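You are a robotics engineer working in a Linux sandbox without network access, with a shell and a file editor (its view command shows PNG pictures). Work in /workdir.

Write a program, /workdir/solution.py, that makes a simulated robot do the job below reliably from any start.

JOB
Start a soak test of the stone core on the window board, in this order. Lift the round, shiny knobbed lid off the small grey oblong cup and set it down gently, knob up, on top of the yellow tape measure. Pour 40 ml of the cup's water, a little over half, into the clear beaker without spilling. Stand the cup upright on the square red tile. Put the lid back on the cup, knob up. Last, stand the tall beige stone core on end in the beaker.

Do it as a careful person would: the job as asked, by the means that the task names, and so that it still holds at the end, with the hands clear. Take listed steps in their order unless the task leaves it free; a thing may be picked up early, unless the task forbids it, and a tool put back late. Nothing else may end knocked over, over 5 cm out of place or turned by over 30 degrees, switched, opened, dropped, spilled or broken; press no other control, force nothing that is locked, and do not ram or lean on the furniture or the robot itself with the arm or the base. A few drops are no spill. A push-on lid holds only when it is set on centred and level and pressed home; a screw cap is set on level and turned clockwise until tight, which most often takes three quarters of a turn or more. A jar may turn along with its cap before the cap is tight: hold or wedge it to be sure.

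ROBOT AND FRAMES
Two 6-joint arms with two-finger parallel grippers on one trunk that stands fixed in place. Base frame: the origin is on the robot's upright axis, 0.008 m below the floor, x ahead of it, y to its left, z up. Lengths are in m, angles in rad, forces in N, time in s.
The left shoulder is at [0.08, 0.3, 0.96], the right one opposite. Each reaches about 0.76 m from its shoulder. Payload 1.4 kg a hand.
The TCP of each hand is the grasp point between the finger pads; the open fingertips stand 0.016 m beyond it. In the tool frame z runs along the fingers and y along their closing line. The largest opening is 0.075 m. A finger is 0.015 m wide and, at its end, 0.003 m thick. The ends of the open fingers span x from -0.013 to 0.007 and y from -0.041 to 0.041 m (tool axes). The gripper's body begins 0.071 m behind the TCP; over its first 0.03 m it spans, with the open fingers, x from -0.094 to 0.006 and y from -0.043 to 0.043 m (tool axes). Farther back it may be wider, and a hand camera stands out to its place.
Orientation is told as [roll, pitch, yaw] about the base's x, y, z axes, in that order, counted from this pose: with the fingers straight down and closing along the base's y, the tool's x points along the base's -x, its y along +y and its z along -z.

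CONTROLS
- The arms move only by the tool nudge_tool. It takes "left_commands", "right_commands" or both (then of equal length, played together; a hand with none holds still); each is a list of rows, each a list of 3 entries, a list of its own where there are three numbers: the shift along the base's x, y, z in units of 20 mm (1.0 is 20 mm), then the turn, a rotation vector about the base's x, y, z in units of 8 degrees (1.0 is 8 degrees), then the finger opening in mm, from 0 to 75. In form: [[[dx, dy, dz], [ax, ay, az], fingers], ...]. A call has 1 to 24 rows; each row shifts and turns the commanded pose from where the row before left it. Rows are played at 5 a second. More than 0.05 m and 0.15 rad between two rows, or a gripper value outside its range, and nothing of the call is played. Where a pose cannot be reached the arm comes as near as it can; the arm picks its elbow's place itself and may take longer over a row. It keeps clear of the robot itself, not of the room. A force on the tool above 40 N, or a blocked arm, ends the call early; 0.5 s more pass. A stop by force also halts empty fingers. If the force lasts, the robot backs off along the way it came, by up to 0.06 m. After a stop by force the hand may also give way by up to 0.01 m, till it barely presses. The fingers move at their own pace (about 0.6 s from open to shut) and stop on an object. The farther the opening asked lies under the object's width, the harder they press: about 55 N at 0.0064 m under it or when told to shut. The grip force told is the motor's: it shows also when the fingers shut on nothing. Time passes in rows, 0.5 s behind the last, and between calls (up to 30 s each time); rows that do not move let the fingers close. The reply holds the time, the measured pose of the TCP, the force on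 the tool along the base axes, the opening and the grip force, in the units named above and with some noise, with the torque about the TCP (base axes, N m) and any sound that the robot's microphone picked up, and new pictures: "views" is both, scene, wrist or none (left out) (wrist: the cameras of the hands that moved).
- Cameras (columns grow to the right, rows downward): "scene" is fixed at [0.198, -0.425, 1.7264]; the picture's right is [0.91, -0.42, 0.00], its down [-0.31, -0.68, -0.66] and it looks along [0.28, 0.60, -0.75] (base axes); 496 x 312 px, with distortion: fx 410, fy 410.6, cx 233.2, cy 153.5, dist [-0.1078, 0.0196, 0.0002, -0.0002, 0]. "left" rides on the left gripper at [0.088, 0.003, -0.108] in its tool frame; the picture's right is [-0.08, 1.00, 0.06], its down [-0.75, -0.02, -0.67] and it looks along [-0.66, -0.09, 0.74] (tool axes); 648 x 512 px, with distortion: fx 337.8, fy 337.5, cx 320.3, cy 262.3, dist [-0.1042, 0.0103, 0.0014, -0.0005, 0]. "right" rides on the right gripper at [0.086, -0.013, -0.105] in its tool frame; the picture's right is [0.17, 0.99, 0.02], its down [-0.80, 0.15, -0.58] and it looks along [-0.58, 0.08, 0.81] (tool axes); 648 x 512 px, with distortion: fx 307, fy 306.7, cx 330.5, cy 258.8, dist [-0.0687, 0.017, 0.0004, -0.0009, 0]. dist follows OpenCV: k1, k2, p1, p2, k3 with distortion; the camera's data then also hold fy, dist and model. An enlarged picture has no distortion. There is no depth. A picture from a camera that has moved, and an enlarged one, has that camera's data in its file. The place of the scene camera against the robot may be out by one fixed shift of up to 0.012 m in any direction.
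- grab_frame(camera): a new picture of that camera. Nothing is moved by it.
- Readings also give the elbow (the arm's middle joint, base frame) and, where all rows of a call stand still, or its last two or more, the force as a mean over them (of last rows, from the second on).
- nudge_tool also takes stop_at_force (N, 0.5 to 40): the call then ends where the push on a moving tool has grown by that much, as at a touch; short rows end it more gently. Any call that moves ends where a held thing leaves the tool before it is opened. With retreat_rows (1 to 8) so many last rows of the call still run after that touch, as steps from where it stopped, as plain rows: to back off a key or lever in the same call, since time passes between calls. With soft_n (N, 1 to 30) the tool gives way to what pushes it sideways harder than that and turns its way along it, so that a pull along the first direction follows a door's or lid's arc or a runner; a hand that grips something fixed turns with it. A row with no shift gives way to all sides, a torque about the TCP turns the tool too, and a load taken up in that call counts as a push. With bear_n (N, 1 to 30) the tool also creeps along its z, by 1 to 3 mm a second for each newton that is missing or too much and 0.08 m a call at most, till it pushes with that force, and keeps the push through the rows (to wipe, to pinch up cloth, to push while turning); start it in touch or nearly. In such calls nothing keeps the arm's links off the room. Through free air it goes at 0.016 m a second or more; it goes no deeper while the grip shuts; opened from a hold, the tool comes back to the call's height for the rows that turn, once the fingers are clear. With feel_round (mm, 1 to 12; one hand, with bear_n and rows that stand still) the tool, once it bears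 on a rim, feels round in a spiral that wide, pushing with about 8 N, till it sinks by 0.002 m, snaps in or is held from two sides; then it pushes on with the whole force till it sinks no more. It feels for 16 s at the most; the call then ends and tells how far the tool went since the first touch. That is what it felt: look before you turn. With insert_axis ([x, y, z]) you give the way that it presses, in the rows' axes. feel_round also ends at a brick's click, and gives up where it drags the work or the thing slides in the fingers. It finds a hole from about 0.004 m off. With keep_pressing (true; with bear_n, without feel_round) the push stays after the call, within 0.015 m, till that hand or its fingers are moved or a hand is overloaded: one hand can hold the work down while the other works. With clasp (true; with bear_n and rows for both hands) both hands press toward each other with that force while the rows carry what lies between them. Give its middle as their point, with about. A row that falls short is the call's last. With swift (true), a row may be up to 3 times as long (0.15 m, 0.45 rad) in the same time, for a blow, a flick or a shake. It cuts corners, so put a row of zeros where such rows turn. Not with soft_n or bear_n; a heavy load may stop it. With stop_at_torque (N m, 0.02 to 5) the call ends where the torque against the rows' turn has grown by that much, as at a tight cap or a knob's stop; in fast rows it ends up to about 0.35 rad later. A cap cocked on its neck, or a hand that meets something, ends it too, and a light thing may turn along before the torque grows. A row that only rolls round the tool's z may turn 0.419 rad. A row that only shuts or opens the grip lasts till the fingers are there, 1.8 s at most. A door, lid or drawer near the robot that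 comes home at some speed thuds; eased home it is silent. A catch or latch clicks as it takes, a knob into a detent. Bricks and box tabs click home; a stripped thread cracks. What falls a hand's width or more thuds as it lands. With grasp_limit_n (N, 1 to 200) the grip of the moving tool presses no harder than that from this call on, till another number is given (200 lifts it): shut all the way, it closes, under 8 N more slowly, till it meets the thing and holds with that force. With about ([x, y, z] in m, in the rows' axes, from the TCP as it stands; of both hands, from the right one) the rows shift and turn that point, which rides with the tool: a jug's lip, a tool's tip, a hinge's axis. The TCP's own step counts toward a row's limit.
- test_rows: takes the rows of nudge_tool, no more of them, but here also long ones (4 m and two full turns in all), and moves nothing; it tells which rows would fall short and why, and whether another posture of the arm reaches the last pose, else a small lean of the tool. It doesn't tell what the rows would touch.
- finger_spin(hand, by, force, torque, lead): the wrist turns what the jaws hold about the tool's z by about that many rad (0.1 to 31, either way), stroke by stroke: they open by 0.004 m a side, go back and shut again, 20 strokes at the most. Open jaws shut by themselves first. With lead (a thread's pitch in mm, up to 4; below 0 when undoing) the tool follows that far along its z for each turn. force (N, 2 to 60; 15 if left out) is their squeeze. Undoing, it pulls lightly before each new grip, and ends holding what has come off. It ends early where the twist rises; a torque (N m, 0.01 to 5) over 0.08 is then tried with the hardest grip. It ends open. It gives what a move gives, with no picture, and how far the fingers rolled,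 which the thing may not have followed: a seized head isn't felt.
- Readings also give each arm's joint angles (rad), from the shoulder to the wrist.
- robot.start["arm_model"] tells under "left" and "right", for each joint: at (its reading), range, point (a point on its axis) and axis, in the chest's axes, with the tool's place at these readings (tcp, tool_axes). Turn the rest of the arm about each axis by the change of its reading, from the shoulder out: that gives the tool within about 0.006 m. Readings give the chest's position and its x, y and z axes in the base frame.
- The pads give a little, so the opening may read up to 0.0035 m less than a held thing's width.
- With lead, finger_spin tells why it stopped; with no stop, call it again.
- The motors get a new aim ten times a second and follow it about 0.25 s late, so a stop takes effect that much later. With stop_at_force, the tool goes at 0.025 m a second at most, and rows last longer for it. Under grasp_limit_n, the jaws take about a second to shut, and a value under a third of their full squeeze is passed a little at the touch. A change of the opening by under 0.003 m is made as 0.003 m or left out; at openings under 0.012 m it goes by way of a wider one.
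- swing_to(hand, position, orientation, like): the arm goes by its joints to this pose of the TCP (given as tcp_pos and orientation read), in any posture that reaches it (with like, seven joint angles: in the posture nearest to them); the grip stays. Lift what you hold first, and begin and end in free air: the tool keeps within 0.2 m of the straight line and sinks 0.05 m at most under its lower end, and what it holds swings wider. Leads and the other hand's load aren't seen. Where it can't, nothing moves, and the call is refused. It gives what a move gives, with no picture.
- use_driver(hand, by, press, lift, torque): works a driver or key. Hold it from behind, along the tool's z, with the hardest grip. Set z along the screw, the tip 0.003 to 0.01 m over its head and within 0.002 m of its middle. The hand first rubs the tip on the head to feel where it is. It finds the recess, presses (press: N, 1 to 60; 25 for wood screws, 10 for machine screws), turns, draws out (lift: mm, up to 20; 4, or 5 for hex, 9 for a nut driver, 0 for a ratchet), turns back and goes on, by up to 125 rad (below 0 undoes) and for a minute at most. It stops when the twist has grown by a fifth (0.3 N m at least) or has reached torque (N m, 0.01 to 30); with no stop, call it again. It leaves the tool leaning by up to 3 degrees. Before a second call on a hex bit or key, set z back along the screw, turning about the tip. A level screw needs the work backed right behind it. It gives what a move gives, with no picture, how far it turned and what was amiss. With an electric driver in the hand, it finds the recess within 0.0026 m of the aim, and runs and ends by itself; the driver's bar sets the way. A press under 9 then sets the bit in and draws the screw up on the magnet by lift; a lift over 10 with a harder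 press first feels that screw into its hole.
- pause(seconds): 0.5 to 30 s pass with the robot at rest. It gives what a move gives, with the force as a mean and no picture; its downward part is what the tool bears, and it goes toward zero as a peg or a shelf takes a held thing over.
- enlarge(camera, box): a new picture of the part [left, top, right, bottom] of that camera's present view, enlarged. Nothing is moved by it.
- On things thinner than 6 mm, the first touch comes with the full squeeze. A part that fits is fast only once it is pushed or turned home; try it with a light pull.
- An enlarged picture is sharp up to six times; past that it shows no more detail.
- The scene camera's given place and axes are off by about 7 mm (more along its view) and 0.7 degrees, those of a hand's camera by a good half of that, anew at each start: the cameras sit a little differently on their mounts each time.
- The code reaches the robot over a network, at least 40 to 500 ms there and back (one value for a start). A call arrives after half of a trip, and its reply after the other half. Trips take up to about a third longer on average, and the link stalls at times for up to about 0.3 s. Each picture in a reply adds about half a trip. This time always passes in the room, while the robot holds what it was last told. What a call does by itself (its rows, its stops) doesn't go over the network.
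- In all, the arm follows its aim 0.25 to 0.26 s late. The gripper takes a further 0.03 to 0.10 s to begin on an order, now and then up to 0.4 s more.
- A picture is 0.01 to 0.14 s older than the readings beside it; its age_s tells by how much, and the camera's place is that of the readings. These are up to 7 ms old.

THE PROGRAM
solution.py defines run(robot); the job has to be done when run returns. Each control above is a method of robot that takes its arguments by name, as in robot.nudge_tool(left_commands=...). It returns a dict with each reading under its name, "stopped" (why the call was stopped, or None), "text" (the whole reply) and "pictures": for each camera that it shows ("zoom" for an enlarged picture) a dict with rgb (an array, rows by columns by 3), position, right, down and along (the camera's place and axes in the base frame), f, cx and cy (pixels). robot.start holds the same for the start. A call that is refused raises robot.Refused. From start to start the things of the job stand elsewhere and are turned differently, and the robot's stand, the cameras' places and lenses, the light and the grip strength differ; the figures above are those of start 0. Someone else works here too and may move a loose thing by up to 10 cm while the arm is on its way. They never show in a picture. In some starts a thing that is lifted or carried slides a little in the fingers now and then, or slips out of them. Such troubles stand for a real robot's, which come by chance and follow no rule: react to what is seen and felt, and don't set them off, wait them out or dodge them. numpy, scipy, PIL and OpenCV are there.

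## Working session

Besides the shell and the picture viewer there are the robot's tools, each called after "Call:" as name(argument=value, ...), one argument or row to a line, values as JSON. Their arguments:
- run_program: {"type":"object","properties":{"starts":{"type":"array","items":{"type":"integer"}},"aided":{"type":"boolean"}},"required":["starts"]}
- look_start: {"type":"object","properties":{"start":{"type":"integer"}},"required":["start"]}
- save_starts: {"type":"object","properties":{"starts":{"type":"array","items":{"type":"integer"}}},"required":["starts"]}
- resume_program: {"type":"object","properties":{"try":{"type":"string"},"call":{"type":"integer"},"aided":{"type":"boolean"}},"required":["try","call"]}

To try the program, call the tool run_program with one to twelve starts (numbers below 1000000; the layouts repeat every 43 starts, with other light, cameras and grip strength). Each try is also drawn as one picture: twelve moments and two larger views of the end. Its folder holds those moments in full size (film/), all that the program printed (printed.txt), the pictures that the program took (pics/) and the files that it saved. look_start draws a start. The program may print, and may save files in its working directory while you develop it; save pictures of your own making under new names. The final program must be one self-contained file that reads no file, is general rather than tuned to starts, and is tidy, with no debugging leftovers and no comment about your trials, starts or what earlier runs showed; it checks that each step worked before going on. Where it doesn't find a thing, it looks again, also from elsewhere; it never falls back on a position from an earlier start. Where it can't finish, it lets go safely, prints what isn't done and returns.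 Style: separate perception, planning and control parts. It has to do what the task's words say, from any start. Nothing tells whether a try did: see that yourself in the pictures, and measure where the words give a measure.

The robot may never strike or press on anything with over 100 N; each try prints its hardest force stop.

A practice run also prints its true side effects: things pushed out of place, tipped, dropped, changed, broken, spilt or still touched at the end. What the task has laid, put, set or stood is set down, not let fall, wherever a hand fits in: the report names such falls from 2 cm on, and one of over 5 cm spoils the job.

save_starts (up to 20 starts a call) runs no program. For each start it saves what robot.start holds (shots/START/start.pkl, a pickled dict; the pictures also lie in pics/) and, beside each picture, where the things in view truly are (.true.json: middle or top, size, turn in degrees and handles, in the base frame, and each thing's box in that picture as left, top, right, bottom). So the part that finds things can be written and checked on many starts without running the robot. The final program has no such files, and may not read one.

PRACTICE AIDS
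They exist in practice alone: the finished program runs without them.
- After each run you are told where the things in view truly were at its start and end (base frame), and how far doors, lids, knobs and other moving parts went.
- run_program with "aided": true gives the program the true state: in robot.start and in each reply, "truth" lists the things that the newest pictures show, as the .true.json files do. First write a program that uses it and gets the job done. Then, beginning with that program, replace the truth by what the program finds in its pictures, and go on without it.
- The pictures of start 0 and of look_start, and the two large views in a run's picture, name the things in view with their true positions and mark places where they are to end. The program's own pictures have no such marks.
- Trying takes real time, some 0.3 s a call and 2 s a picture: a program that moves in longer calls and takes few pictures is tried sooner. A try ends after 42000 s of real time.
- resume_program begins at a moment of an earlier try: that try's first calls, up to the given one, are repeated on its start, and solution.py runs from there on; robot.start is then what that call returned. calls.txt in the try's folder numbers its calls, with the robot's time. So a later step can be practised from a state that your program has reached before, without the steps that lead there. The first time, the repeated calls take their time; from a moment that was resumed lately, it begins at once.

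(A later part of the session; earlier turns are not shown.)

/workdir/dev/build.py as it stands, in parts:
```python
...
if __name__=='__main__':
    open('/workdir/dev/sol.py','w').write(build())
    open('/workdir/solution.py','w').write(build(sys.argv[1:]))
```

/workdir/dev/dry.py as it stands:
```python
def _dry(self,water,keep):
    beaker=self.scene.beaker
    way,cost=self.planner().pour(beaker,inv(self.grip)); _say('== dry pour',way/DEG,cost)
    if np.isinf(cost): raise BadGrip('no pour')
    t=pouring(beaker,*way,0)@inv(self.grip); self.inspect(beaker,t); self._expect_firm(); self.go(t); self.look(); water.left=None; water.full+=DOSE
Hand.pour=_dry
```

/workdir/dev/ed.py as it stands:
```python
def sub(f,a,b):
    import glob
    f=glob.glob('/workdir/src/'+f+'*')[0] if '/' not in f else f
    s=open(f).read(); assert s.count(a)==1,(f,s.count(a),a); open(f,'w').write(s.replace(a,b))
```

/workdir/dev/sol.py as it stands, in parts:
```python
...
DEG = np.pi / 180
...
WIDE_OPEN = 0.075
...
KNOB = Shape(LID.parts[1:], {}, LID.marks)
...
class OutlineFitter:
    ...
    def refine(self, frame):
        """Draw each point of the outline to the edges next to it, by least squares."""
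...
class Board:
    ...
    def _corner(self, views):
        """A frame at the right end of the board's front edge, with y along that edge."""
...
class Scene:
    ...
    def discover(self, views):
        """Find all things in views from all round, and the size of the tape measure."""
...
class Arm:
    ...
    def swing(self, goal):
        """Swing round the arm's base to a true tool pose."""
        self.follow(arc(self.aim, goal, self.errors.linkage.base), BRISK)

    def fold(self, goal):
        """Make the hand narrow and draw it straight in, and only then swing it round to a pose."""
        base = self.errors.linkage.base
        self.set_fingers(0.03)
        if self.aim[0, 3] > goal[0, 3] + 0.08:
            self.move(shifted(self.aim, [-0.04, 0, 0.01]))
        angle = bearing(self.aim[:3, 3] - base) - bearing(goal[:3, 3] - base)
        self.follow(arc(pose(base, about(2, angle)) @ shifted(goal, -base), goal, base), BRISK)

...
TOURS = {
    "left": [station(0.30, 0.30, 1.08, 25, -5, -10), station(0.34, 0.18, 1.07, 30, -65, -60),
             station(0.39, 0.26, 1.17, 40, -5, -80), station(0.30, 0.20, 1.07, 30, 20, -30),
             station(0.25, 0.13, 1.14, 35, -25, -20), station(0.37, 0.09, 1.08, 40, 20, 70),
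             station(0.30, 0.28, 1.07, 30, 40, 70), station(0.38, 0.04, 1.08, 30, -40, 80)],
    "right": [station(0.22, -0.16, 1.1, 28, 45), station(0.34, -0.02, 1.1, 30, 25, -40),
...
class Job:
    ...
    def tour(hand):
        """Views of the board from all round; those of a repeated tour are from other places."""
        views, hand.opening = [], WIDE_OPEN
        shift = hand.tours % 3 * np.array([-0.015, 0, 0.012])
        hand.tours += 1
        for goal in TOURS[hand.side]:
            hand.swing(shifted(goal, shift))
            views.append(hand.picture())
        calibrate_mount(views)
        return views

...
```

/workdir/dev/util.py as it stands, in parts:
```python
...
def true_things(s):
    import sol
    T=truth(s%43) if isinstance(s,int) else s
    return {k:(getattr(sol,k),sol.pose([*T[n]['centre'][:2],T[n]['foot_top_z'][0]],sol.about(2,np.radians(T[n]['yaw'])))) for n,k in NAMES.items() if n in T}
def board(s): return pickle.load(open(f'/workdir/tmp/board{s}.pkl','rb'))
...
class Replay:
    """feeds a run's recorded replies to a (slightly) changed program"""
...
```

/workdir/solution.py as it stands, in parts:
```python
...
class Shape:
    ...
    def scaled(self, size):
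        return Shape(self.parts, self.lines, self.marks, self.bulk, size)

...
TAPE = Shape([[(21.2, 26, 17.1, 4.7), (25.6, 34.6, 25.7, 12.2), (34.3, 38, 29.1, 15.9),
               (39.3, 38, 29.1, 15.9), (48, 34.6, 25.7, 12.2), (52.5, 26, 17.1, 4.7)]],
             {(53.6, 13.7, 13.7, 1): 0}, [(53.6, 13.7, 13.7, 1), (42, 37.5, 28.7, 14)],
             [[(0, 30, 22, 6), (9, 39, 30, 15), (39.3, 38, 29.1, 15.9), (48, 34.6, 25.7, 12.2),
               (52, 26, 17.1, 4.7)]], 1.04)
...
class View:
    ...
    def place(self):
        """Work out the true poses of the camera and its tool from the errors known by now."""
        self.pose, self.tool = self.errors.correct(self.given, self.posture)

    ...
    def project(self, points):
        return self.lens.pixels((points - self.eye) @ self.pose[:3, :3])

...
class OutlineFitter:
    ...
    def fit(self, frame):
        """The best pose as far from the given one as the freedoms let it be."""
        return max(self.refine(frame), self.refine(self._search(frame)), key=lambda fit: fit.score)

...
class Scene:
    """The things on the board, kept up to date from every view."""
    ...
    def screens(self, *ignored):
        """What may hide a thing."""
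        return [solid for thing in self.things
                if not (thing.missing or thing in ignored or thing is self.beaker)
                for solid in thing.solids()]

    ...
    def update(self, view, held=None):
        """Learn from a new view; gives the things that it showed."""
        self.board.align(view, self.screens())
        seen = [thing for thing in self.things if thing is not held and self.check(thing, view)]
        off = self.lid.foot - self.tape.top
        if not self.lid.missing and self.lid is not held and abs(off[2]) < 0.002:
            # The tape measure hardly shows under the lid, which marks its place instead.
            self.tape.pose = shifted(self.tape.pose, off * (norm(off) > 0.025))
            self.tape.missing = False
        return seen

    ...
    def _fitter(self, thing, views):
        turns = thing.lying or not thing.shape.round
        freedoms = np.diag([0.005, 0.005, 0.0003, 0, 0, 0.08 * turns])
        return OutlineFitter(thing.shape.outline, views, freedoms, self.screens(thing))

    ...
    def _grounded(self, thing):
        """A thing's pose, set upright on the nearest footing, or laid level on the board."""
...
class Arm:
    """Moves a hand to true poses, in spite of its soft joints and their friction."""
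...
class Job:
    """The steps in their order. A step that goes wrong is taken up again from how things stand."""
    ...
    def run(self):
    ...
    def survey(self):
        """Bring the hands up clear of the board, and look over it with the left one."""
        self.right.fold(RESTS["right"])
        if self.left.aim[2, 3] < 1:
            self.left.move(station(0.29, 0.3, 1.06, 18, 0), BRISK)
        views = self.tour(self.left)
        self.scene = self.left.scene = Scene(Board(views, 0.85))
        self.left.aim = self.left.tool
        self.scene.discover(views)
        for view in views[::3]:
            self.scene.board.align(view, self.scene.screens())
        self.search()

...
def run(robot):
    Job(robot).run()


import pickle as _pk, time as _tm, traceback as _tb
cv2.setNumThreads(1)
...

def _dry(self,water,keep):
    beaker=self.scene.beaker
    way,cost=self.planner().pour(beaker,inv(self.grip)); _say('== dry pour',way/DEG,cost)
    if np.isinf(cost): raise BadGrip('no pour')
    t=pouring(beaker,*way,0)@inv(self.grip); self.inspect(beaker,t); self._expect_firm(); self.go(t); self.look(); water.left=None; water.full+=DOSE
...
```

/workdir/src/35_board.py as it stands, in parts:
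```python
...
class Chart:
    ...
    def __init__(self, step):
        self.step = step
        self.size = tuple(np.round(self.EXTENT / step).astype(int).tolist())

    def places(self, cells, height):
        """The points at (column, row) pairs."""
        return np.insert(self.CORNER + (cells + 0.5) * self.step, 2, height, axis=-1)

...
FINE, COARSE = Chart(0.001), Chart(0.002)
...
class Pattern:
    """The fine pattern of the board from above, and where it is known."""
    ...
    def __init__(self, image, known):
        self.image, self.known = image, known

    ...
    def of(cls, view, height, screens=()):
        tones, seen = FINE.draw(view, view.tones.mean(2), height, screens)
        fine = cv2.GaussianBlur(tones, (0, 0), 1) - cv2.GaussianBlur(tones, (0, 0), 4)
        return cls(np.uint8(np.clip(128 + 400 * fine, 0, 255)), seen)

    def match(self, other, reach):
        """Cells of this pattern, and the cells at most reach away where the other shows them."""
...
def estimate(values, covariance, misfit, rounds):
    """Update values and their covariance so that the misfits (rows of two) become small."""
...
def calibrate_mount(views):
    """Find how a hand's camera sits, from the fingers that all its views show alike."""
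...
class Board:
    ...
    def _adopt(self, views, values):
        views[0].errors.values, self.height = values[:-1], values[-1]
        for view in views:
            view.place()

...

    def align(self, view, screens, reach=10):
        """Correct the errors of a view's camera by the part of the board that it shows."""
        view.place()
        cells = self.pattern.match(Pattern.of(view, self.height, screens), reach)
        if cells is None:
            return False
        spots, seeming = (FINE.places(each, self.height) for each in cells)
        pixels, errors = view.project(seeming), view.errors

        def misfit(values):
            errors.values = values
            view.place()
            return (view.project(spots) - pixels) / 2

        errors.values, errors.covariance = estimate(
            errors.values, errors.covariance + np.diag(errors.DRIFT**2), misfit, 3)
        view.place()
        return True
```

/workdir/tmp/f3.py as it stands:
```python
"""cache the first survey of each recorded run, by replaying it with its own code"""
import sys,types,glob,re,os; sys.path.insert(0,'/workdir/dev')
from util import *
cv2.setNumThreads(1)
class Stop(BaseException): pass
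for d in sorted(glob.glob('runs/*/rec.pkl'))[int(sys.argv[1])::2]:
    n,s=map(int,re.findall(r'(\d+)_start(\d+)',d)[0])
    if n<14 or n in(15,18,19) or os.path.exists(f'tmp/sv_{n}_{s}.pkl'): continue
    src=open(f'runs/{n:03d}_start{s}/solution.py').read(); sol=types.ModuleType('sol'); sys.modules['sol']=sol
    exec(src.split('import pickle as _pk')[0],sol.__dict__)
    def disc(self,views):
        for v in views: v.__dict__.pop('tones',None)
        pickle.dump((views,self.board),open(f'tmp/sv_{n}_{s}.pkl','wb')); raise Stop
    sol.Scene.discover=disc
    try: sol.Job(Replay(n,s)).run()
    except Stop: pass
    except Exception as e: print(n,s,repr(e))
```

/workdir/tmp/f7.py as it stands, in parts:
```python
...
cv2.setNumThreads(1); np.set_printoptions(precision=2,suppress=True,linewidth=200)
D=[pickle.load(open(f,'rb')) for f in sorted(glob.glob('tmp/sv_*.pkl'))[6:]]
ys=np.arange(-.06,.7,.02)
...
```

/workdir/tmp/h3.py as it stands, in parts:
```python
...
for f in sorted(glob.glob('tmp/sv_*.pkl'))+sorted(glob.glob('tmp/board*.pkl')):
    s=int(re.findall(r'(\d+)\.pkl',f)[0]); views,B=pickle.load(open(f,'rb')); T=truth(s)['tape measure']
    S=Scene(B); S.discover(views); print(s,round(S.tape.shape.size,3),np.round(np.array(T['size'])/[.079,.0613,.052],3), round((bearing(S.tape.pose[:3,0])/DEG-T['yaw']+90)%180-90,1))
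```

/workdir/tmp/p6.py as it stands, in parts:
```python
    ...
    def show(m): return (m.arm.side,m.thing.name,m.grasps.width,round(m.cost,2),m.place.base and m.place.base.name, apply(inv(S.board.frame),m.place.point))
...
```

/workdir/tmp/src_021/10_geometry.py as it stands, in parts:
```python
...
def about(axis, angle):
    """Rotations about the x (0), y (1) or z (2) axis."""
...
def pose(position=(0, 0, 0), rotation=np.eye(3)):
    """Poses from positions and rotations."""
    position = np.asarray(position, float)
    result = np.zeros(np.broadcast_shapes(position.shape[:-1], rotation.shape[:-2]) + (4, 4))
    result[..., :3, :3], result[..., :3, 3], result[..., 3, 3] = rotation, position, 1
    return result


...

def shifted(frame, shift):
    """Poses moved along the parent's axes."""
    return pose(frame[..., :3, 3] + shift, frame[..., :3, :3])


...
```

```bash
cd /workdir && grep -n -A8 "^def shifted" src/10_geometry.py && python3 - <<'E'
import sys; sys.path.insert(0,'dev')
from ed import sub
s=open('src/10_geometry.py').read()
i=s.index('def shifted'); j=s.index('\n\n\n',i)
s=s[:j]+'''


def swung(frame, centre, angle):
    """A pose, turned about the upright axis through a centre."""
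    return pose(centre, about(2, angle)) @ shifted(frame, -centre)'''+s[j:]
open('src/10_geometry.py','w').write(s)
sub('70','pose(base, about(2, angle)) @ shifted(goal, -base)','swung(goal, base, angle)')
sub('90','''        views, hand.opening = [], WIDE_OPEN
        shift = hand.tours % 3 * np.array([-0.015, 0, 0.012])
        hand.tours += 1
        for goal in TOURS[hand.side]:
            hand.swing(shifted(goal, shift))
''','''        views, base = [], hand.errors.nominal.base
        inward = hand.tours % 3 * -4 * DEG * np.sign(base[1])
        hand.opening, hand.tours = WIDE_OPEN, hand.tours + 1
        for goal in TOURS[hand.side]:
            hand.swing(swung(goal, base, inward))
''')
E
python3 dev/build.py dev/spy.py dev/dry.py; awk '{n=substr($1,2)+0} n>=41&&n<=64' runs/024_start118/trace.txt | grep -v ">>\| mv " | cut -c1-170
```

```text
45:def shifted(frame, shift):
46-    """Poses moved along the parent's axes."""
47-    return pose(frame[..., :3, 3] + shift, frame[..., :3, :3])
48-
49-
50-def nudged(frame, step):
51-    """A pose shifted by step[:3] and turned on the spot by step[3:], in the parent's axes."""
52-    return pose(frame[:3, 3] + step[..., :3], turn(step[..., 3:]) @ frame[:3, :3])
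53-
[44 70s]    look +lid 100/83 [-0.6  0.1 -0.2] +cup 92/88 [ 0.7  0.1 -0.7] +tape 42/75 [ 0.2  0.5 -0. ] +core 75/87 [ 2.1 -1.2 -1. ] +beak 55/92 [-0.3  0.6  0.2]
[44 70s]      vs truth lid [-10  -9   3] cup [ -9 -12   2] tape [-11  -9   3] core [-13 -12   2] beak [ -8 -10   4]
[44 70s] == move right cup to spot pitch 30 cost 11.5
[53 86s]      align True [-18.2   6.4  15.5] [ 2.8 -4.6 -0.2]
[53 86s]      align True [-18.1   6.   18.6] [ 3.3 -4.1 -0.2]
[53 86s]      align True [-18.4   4.3  19.5] [ 2.9 -4.6 -0.3]
[53 86s]      align True [-15.5  -0.3  13. ] [ 1.7 -5.7 -0.2]
[53 86s]      align True [-0.7  0.8 -0.1] [ 0.1 -0.1  0.2]
[53 86s]      align True [-0.6  0.9 -1.5] [0.2 0.1 0.2]
[53 86s]      align True [-0.3  0.4 -0.9] [ 0.4 -0.2  0.3]
[55 90s]      align True [ 3.4 -0.3 -0.4] [0.3 0.1 0. ]
[55 90s]    look +cup 100/97 [-4.6 -3.1  2.9] +core 64/87 [-5.4 -4.9  0.5] +beak 73/77 [-0.4 -0.4  3.4] .tile 26/86 [10.9 10.9  0.2]
[55 90s]      vs truth cup [-14 -15   6] core [-18 -17   4] beak [ -8 -11   7]
[55 90s] !! TROUBLE in take there is no room for the hand at the cup
[56 92s] == move left cup to tile pitch 40 cost 8.0
[58 96s]    look .lid 22/92 [-0.2  0.6 -0.3] +cup 100/96 [ 4.5  4.4 -1.6] +core 85/90 [ 4.4  6.9 -1.5] +beak 99/82 [ 2.2  1.1 -1.3] .tile 25/81 [0.2 0.4 0. ]
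[58 96s]      vs truth cup [-10 -11   2] core [-14 -10   2] beak [ -7 -10   2]
[59 96s] == water 69.8
[62 105s]    look .lid 21/91 [-0.8  0.4  0. ] +cup 100/97 [ 1.  -0.6 -0.9] +core 99/93 [ 0.6 -1.9 -0.2] +beak 81/87 [-0.9 -0.2  0.2] .tile 27/95 [ 1.9  1.3 -0.2]
[62 105s]      vs truth cup [ -9 -12   2] core [-14 -12   3] beak [ -8 -10   4]
[64 107s]    look +cup 100/97 [-0.8 -0.  -0.4] +core 50/95 [ 2.7 -1.9 -0.6] +beak 45/83 [-0.8 -0.5  0.6]
[64 107s]      vs truth cup [-10 -12   3] core [-11 -13   3] beak [ -8 -11   4]
```

```bash
cd /workdir && for f in runs/0{16,17,2?}_*/trace.txt; do awk -v f=$f '/>> right take/&&!d{d=1;n=0} d==1&&/ look /{s=$0; sub(/.*look/,"",s); gsub(/ [0-9]+\/[0-9]+/,"",s); gsub(/\.[a-z]+ \[[^]]*\]/,"",s); gsub(/  +/," ",s); print substr(f,6,12), s; d=2}' $f; done | cut -c1-150
```

```text
016_start11/  +lid [1.4 5.2 0.2] +cup [ 0.7 1.5 -0. ] +core [2.7 0.4 0.3] +beak [-0.5 -0.7 0.8] +tile [ 0.7 1.1 -0.2]
016_start29/  +lid [ 0.2 -0.3 -0.8] +cup [-0.6 -0.2 -0.4] +tape [ 0.2 -1.3 0. ] +core [-2.1 0.4 -1.2] +beak [-0.2 0.9 0.1] +tile [-1.6 0.7 -0.3]
016_start32/  +cup [-2.2 -2.1 1.4] +core [-7. -6.7 0.2] +beak [2. 2.3 2.9]
016_start5/t  +lid [-0.7 0.2 -0.3] +cup [ 0.2 1.8 -0.9] +tape [-0.2 -3.7 -0.1] +core [ 1. 1.7 -0.6] +beak [-0.6 1.6 0. ] +tile [-0.4 1.7 -0. ]
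017_start0/t  +cup [ 0.9 -0.1 -0.4] +core [-0.8 1.9 0.6]
017_start1/t  +lid [0.9 2.2 0.2] +cup [ 0.8 -0.2 0.3] +core [ 0.5 -0.4 0.9] +beak [2.2 9.4 0.4] +tile [ 0.7 2.5 -0.3]
017_start6/t  +lid [-0.2 1.2 0.1] +cup [ 1.4 -1.3 1.2] +tape [ 1.2 -1.8 -0.1] +core [-0.8 -0.4 1.4] +beak [1.4 2.5 0.8] +tile [-1. 0.3 0.2]
020_start15/  +lid [-0.7 0.3 -0. ] +cup [ 0.6 1.5 -0.2] +tape [ 0.1 -0.6 -0.1] +core [ 1.4 1.4 -1.4] +tile [-0.7 2.4 -0.6]
021_start28/  +lid [ 0.1 2.3 -0.2] +cup [-1. 3.3 -0.7] +core [ 0.3 1.9 -0.3] +beak [-0.5 1.6 0.1] +tile [-0.7 1.6 0. ]
021_start66/  +lid [-0.1 -0. -0.1] +cup [ 0.1 -0.5 -0.1] +tape [-0.5 -0.7 -0.4] +core [ 2.7 -1. -0.1] +beak [0.2 0.3 0.5] 
023_start91/  +lid [-0.7 1.9 0.1] +cup [ 0.7 0.6 -0.1] +tape [ 0.1 -0.6 -0. ] +core [0.3 0.9 0.2] +beak [-0.2 1.1 0.2] +tile [-0.7 -0.4 -0.1]
023_start94/  +lid [-0.1 -0.9 0.1] +cup [ 0.8 2.4 -0.7] +core [2.1 2.4 0.2] +beak [-0.8 -0.2 0.5] +tile [-0.8 2.6 -0.7]
023_start97/  +lid [ 0.3 3.4 -0.1] +cup [ 0.3 2.1 -0.3] +core [2.2 2.3 0.2] +beak [ 1. 3.4 -0.3] +tile [-0.5 -1.4 -0.4]
024_start103  +lid [-0. -0.9 -0.1] +cup [ 1. 1.7 -0.1] +tape [ 0.4 -2.2 -0.1] +core [ 0.7 1.6 -0.4] +tile [ 0.2 -0.1 -0. ]
024_start109  +lid [-0.1 0.6 0.1] +cup [ 1.1 0.4 -0.8] +tape [-0.4 -0.7 -0.2] +core [ 3.3 -0.3 -0.5] +beak [0.3 0.3 0.3] +tile [1.6 0. 0. ]
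024_start115  +lid [-0. 0.1 -0.4] +cup [-0.5 0. -0.1] +tape [ 1.1 0.4 -1.8] +core [-2. 0.6 -0.7] +beak [-0.3 1.7 0.1] +tile [-1.6 0.5 -0.1]
024_start118  +cup [-4.6 -3.1 2.9] +core [-5.4 -4.9 0.5] +beak [-0.4 -0.4 3.4] 
024_start137  +lid [0.6 0.4 0.2] +cup [-0. 0.1 0.7] +beak [-0.7 -1.7 1.2] +tile [ 1. 1. -0.2]
```

```bash
cd /workdir && cat > tmp/g1.py <<'E'
"""cache the right hand's tour, its next two views and the scene before, by replay"""
import sys,types,glob,re,os; sys.path.insert(0,'/workdir/dev')
from util import *
from copy import deepcopy
cv2.setNumThreads(1)
class Stop(BaseException): pass
L=[d for d in sorted(glob.glob('runs/*/trace.txt')) if int(d[5:8]) in(16,17,20,21,23,24) and '>> right take' in open(d).read()]
for d in L[int(sys.argv[1])::2]:
    n,s=map(int,re.findall(r'(\d+)_start(\d+)',d)[0])
    src=open(f'runs/{n:03d}_start{s}/solution.py').read(); sol=types.ModuleType('sol'); sys.modules['sol']=sol
    exec(src.split('import pickle as _pk')[0],sol.__dict__)
    if 'def _dry' in src: exec('def _dry'+src.split('def _dry')[1],sol.__dict__)
    sol._say=sol.print=lambda *a:None; V=[]; S=[]; pic=sol.Arm.picture
    def picture(self):
        v=pic(self)
        if self.side=='right':
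            if not V: S.append(deepcopy(J.scene))
            V.append(v)
            if len(V)==6:
                for v in V: v.__dict__.pop('tones',None)
                pickle.dump((V,S[0].board,{t.name:t.pose for t in S[0].things},S[0].tape.shape.size,J.left.errors),open(f'tmp/rv_{n}_{s}.pkl','wb')); raise Stop
        return v
    sol.Arm.picture=picture
    try: J=sol.Job(Replay(n,s)); J.run()
    except Stop: pass
    except Exception as e: print(n,s,repr(e))
E
export OMP_NUM_THREADS=1; (python3 tmp/g1.py 0 & python3 tmp/g1.py 1; wait)
python3 - <<'E'
import sys; sys.path.insert(0,'dev')
from ed import sub
s=open('src/35_board.py').read(); i=s.index('    def align(')
open('src/35_board.py','w').write(s[:i]+'''    def align(self, views, screens, reach=10):
        """Correct the errors of a hand by the parts of the board that its views show."""
        errors, links = views[0].errors, []
        for view in views:
            view.place()
            cells = self.pattern.match(Pattern.of(view, self.height, screens), reach)
            if cells:
                spots, seeming = (FINE.places(each, self.height) for each in cells)
                links.append((view, spots, view.project(seeming)))

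        def misfit(values):
            self._adopt(views, np.r_[values, self.height])
            return np.vstack([view.project(spots) - pixels for view, spots, pixels in links]) / 2

        if links:
            values, errors.covariance = estimate(
                errors.values, errors.covariance + np.diag(errors.DRIFT**2), misfit, 3)
            self._adopt(views, np.r_[values, self.height])
        return bool(links)
''')
sub('40','self.board.align(view, self.screens())','self.board.align([view], self.screens())')
sub('90','''        for view in views[::3]:
            self.scene.board.align(view, self.scene.screens())
''','''        self.scene.board.align(views[::3], self.scene.screens())
''')
E
python3 dev/build.py; cat > tmp/g2.py <<'E'
import sys,glob,re,pickle; sys.path.insert(0,'dev')
import util,sol; from sol import *
cv2.setNumThreads(1); np.set_printoptions(precision=1,suppress=True,linewidth=220)
R=[]
for f in sorted(glob.glob('tmp/rv_*.pkl'))[int(sys.argv[1])::2]:
    V,B,P,size,LE=pickle.load(open(f,'rb')); S=Scene(B); S.tape.shape=TAPE.scaled(size); E=V[0].errors; m=E.values[11:].copy(); out=[]
    for t in S.things: t.pose,t.missing=P[t.name],False
    sc=S.screens()
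    for mode in 'old joint wide'.split():
        E.__init__(E.nominal)
        for v in V: v.place()
        calibrate_mount(V[:4])
        if mode=='old':
            any(B.align([v],sc,80) for v in V[:4])
            for r,v in product((25,8),V[:4]): B.align([v],sc,r)
        else:
            sp=E.SPREAD.copy()
            if mode=='wide': sp[6:11]*=2
            for r in(80,25,8): E.covariance=np.diag(sp**2); B.align(V[:4],sc,r)
        d=[]
        for v in V[4:]:
            v.place(); t0=v.tool; B.align([v],sc); a=norm((v.tool-t0)[:3,3])
            d+=[a*1000,norm((S._fitter(S.cup,[v]).fit(S._grounded(S.cup)).pose-S.cup.pose)[:3,3])*1000]
        out.append(np.array(d))
    print('%-7s'%f[7:-4],*out,np.int32(E.values[6:11]*1000),np.int32(LE.values[6:11]*1000),flush=True)
E
(python3 tmp/g2.py 0 & python3 tmp/g2.py 1; wait) | sort
```

```text
16_11   [0.7 1.6 0.5 1. ] [1.3 1.7 0.4 0.9] [1.3 1.6 0.4 1. ] [-10  -1   3  -3 -12] [ 0  0  0 -1 -3]
16_29   [0.5 0.8 0.  0.3] [0.3 0.6 0.  0.5] [0.1 0.3 0.  0.5] [ 18  -6  -3  -7 -15] [ 0  0  0  0 -8]
16_32   [0.8 3.6 0.  1.2] [1.5 4.4 0.  1.5] [1.5 4.5 0.  1.4] [-36   0   2 -16   4] [  0   0   0   0 -17]
16_5    [0.8 1.9 0.8 2.1] [1.2 1.7 0.7 1.8] [1.1 1.6 0.7 1.7] [ -5  -4   0  -5 -16] [  0   0   0  -1 -23]
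17_1    [0.5 0.8 0.4 0.9] [1.4 1.2 0.5 1.3] [1.1 1.6 0.6 2.1] [-14   0   2 -16   0] [  0   0   0  -3 -14]
17_6    [0.6 2.  0.  3.3] [0.3 2.6 0.  3.4] [0.5 2.7 0.  1.5] [ 1  3 -1 -8 -6] [  0  -1  -1  -3 -14]
20_15   [0.7 1.6 0.5 1.4] [1.2 1.9 0.7 1.7] [1.2 1.5 0.7 1.3] [-23   4   3 -10  -8] [  0   0   0   0 -13]
21_28   [1.1 3.4 0.3 4.3] [1.1 3.1 0.3 3.9] [1.1 3.  0.4 3.8] [ 11  -4  -2  -5 -17] [  0   0  -1   0 -13]
21_66   [0.9 0.5 0.5 1. ] [0.9 0.9 0.6 0.4] [0.9 1.  0.7 0.3] [ 1  1 -1 -3 -2] [ 0  0  0 -1 -8]
23_91   [0.4 0.9 0.2 0.3] [0.5 0.7 0.2 0.4] [0.6 0.8 0.3 0.5] [ -4  -5   2  -8 -12] [  0   0   0  -4 -20]
23_94   [0.7 2.5 0.6 2. ] [0.9 2.3 0.7 1.8] [1.  2.1 0.8 1.4] [-9  3  1 -7 -8] [  0   0   0   0 -17]
23_97   [0.5 2.2 0.  2.5] [1.8 2.4 0.  2.6] [1.6 1.7 0.  2.5] [-10   0   2  -3 -11] [ 0  0  0  0 -4]
24_103  [0.3 2.  0.  1.9] [1.  2.  0.2 1.7] [1.  1.9 0.2 1.4] [ 6  0 -2 -3 -8] [  0   0   0   2 -19]
24_109  [0.7 1.3 0.7 0.7] [0.7 1.4 0.8 0.8] [0.7 1.4 0.8 0.8] [ 0  4 -3 -1 -5] [  0   0   0   2 -11]
24_115  [0.5 0.5 0.  0.6] [0.2 0.2 0.  0.9] [0.2 0.1 0.  0.8] [ 19  -6  -6  -7 -11] [ 0  0  0  1 -8]
24_118  [3.5 6.5 0.5 1.4] [4.4 6.9 0.5 1.4] [4.5 7.  0.6 1.4] [-32  -2   3 -12   2] [  0   0   0   0 -17]
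24_137  [1.1 1.4 0.3 2.2] [2.  2.1 0.9 2.9] [2.3 2.2 0.9 2.8] [ -8   3   1 -15  -4] [  0   0   0   0 -17]<string>:1339: RuntimeWarning: divide by zero encountered in divide
```

```bash
cd /workdir && python3 - <<'E'
import sys; sys.path.insert(0,'dev')
from ed import sub
s=open('src/35_board.py').read(); o=open('tmp/src_021/35_board.py').read()
open('src/35_board.py','w').write(s[:s.index('    def align(')]+o[o.index('    def align('):])
sub('40','self.board.align([view], self.screens())','self.board.align(view, self.screens())')
sub('90','''        self.scene.board.align(views[::3], self.scene.screens())
''','''        for view in views[::3]:
            self.scene.board.align(view, self.scene.screens())
''')
E
python3 dev/build.py dev/spy.py dev/dry.py; rm -rf tmp/src_024; cp -r src tmp/src_024
cat > tmp/f8.py <<'E'
import sys,glob,re,pickle,os; sys.path.insert(0,'dev')
import util, sol
from sol import *
cv2.setNumThreads(1)
for f in sorted(glob.glob(sys.argv[2] if len(sys.argv)>2 else 'tmp/sv_*.pkl'))[int(sys.argv[1])::2]:
    s=int(re.findall(r'(\d+)\.pkl',f)[0]); views,B=pickle.load(open(f,'rb')); T=util.true_things(s%43); B.frame=B._corner(views)
    S=Scene(B); S.discover(views); out=[]
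    for t in S.things:
        P=T[t.name.split()[0].upper()][1]; fit=S._fitter(t,views).refine(t.pose)
        out.append('BAD' if t.missing or norm(t.foot-P[:3,3])>.025 else '%d %d'%(100*(fit.support-t.least),100*fit.shown))
    print(f[7:-4],*out,'%d'%(100*(S._fitter(replace(S.lid,shape=KNOB),views).refine(S.lid.pose).support-.45)) if not setattr(S.lid,'missing',True) else '',flush=True)
E
export OMP_NUM_THREADS=1; (python3 tmp/f8.py 0 & python3 tmp/f8.py 1; wait) > tmp/o.txt; grep BAD tmp/o.txt; python3 - <<'E'
import numpy as np
L=[l.split() for l in open('/workdir/tmp/o.txt') if 'BAD' not in l]; A=np.array([l[1:] for l in L],int); print(len(A),'lid cup tape core beaker tile (margin, shown), knob'); print(np.sort(A,0)[[0,1,2,5,len(A)//2]]); print([L[i][0] for i in A.argmin(0)])
E
```

```text
58 lid cup tape core beaker tile (margin, shown), knob
[[  7 100  12  67  15 100  16  66  21  87  10  94  11]
 [ 11 100  14  69  15 100  16  76  27  91  10  95  19]
 [ 14 100  15  72  15 100  17  77  30 100  10  95  19]
 [ 15 100  23  72  21 100  19  81  32 100  11  98  20]
 [ 20 100  33  79  28 100  23 100  37 100  13 100  29]]
['16_12', '13_2', '23_97', '23_93', '13_29', '13_2', '20_22', '21_28', '23_97', '16_11', '17_1', '17_14', '24_137']
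```

```bash
cd /workdir && wc -l src/* && ls runs | tail -20
```

```text
    39 src/00_head.py
   133 src/10_geometry.py
   166 src/20_robot.py
   175 src/25_things.py
   248 src/30_views.py
   229 src/35_board.py
   231 src/40_finding.py
   413 src/50_planning.py
   163 src/70_arm.py
   246 src/75_hand.py
   207 src/90_job.py
  2250 total
021_start31
021_start56
021_start62
021_start66
023_start112
023_start88
023_start89
023_start91
023_start93
023_start94
023_start95
023_start97
024_start103
024_start109
024_start113
024_start115
024_start118
024_start131
024_start137
024_start98
```

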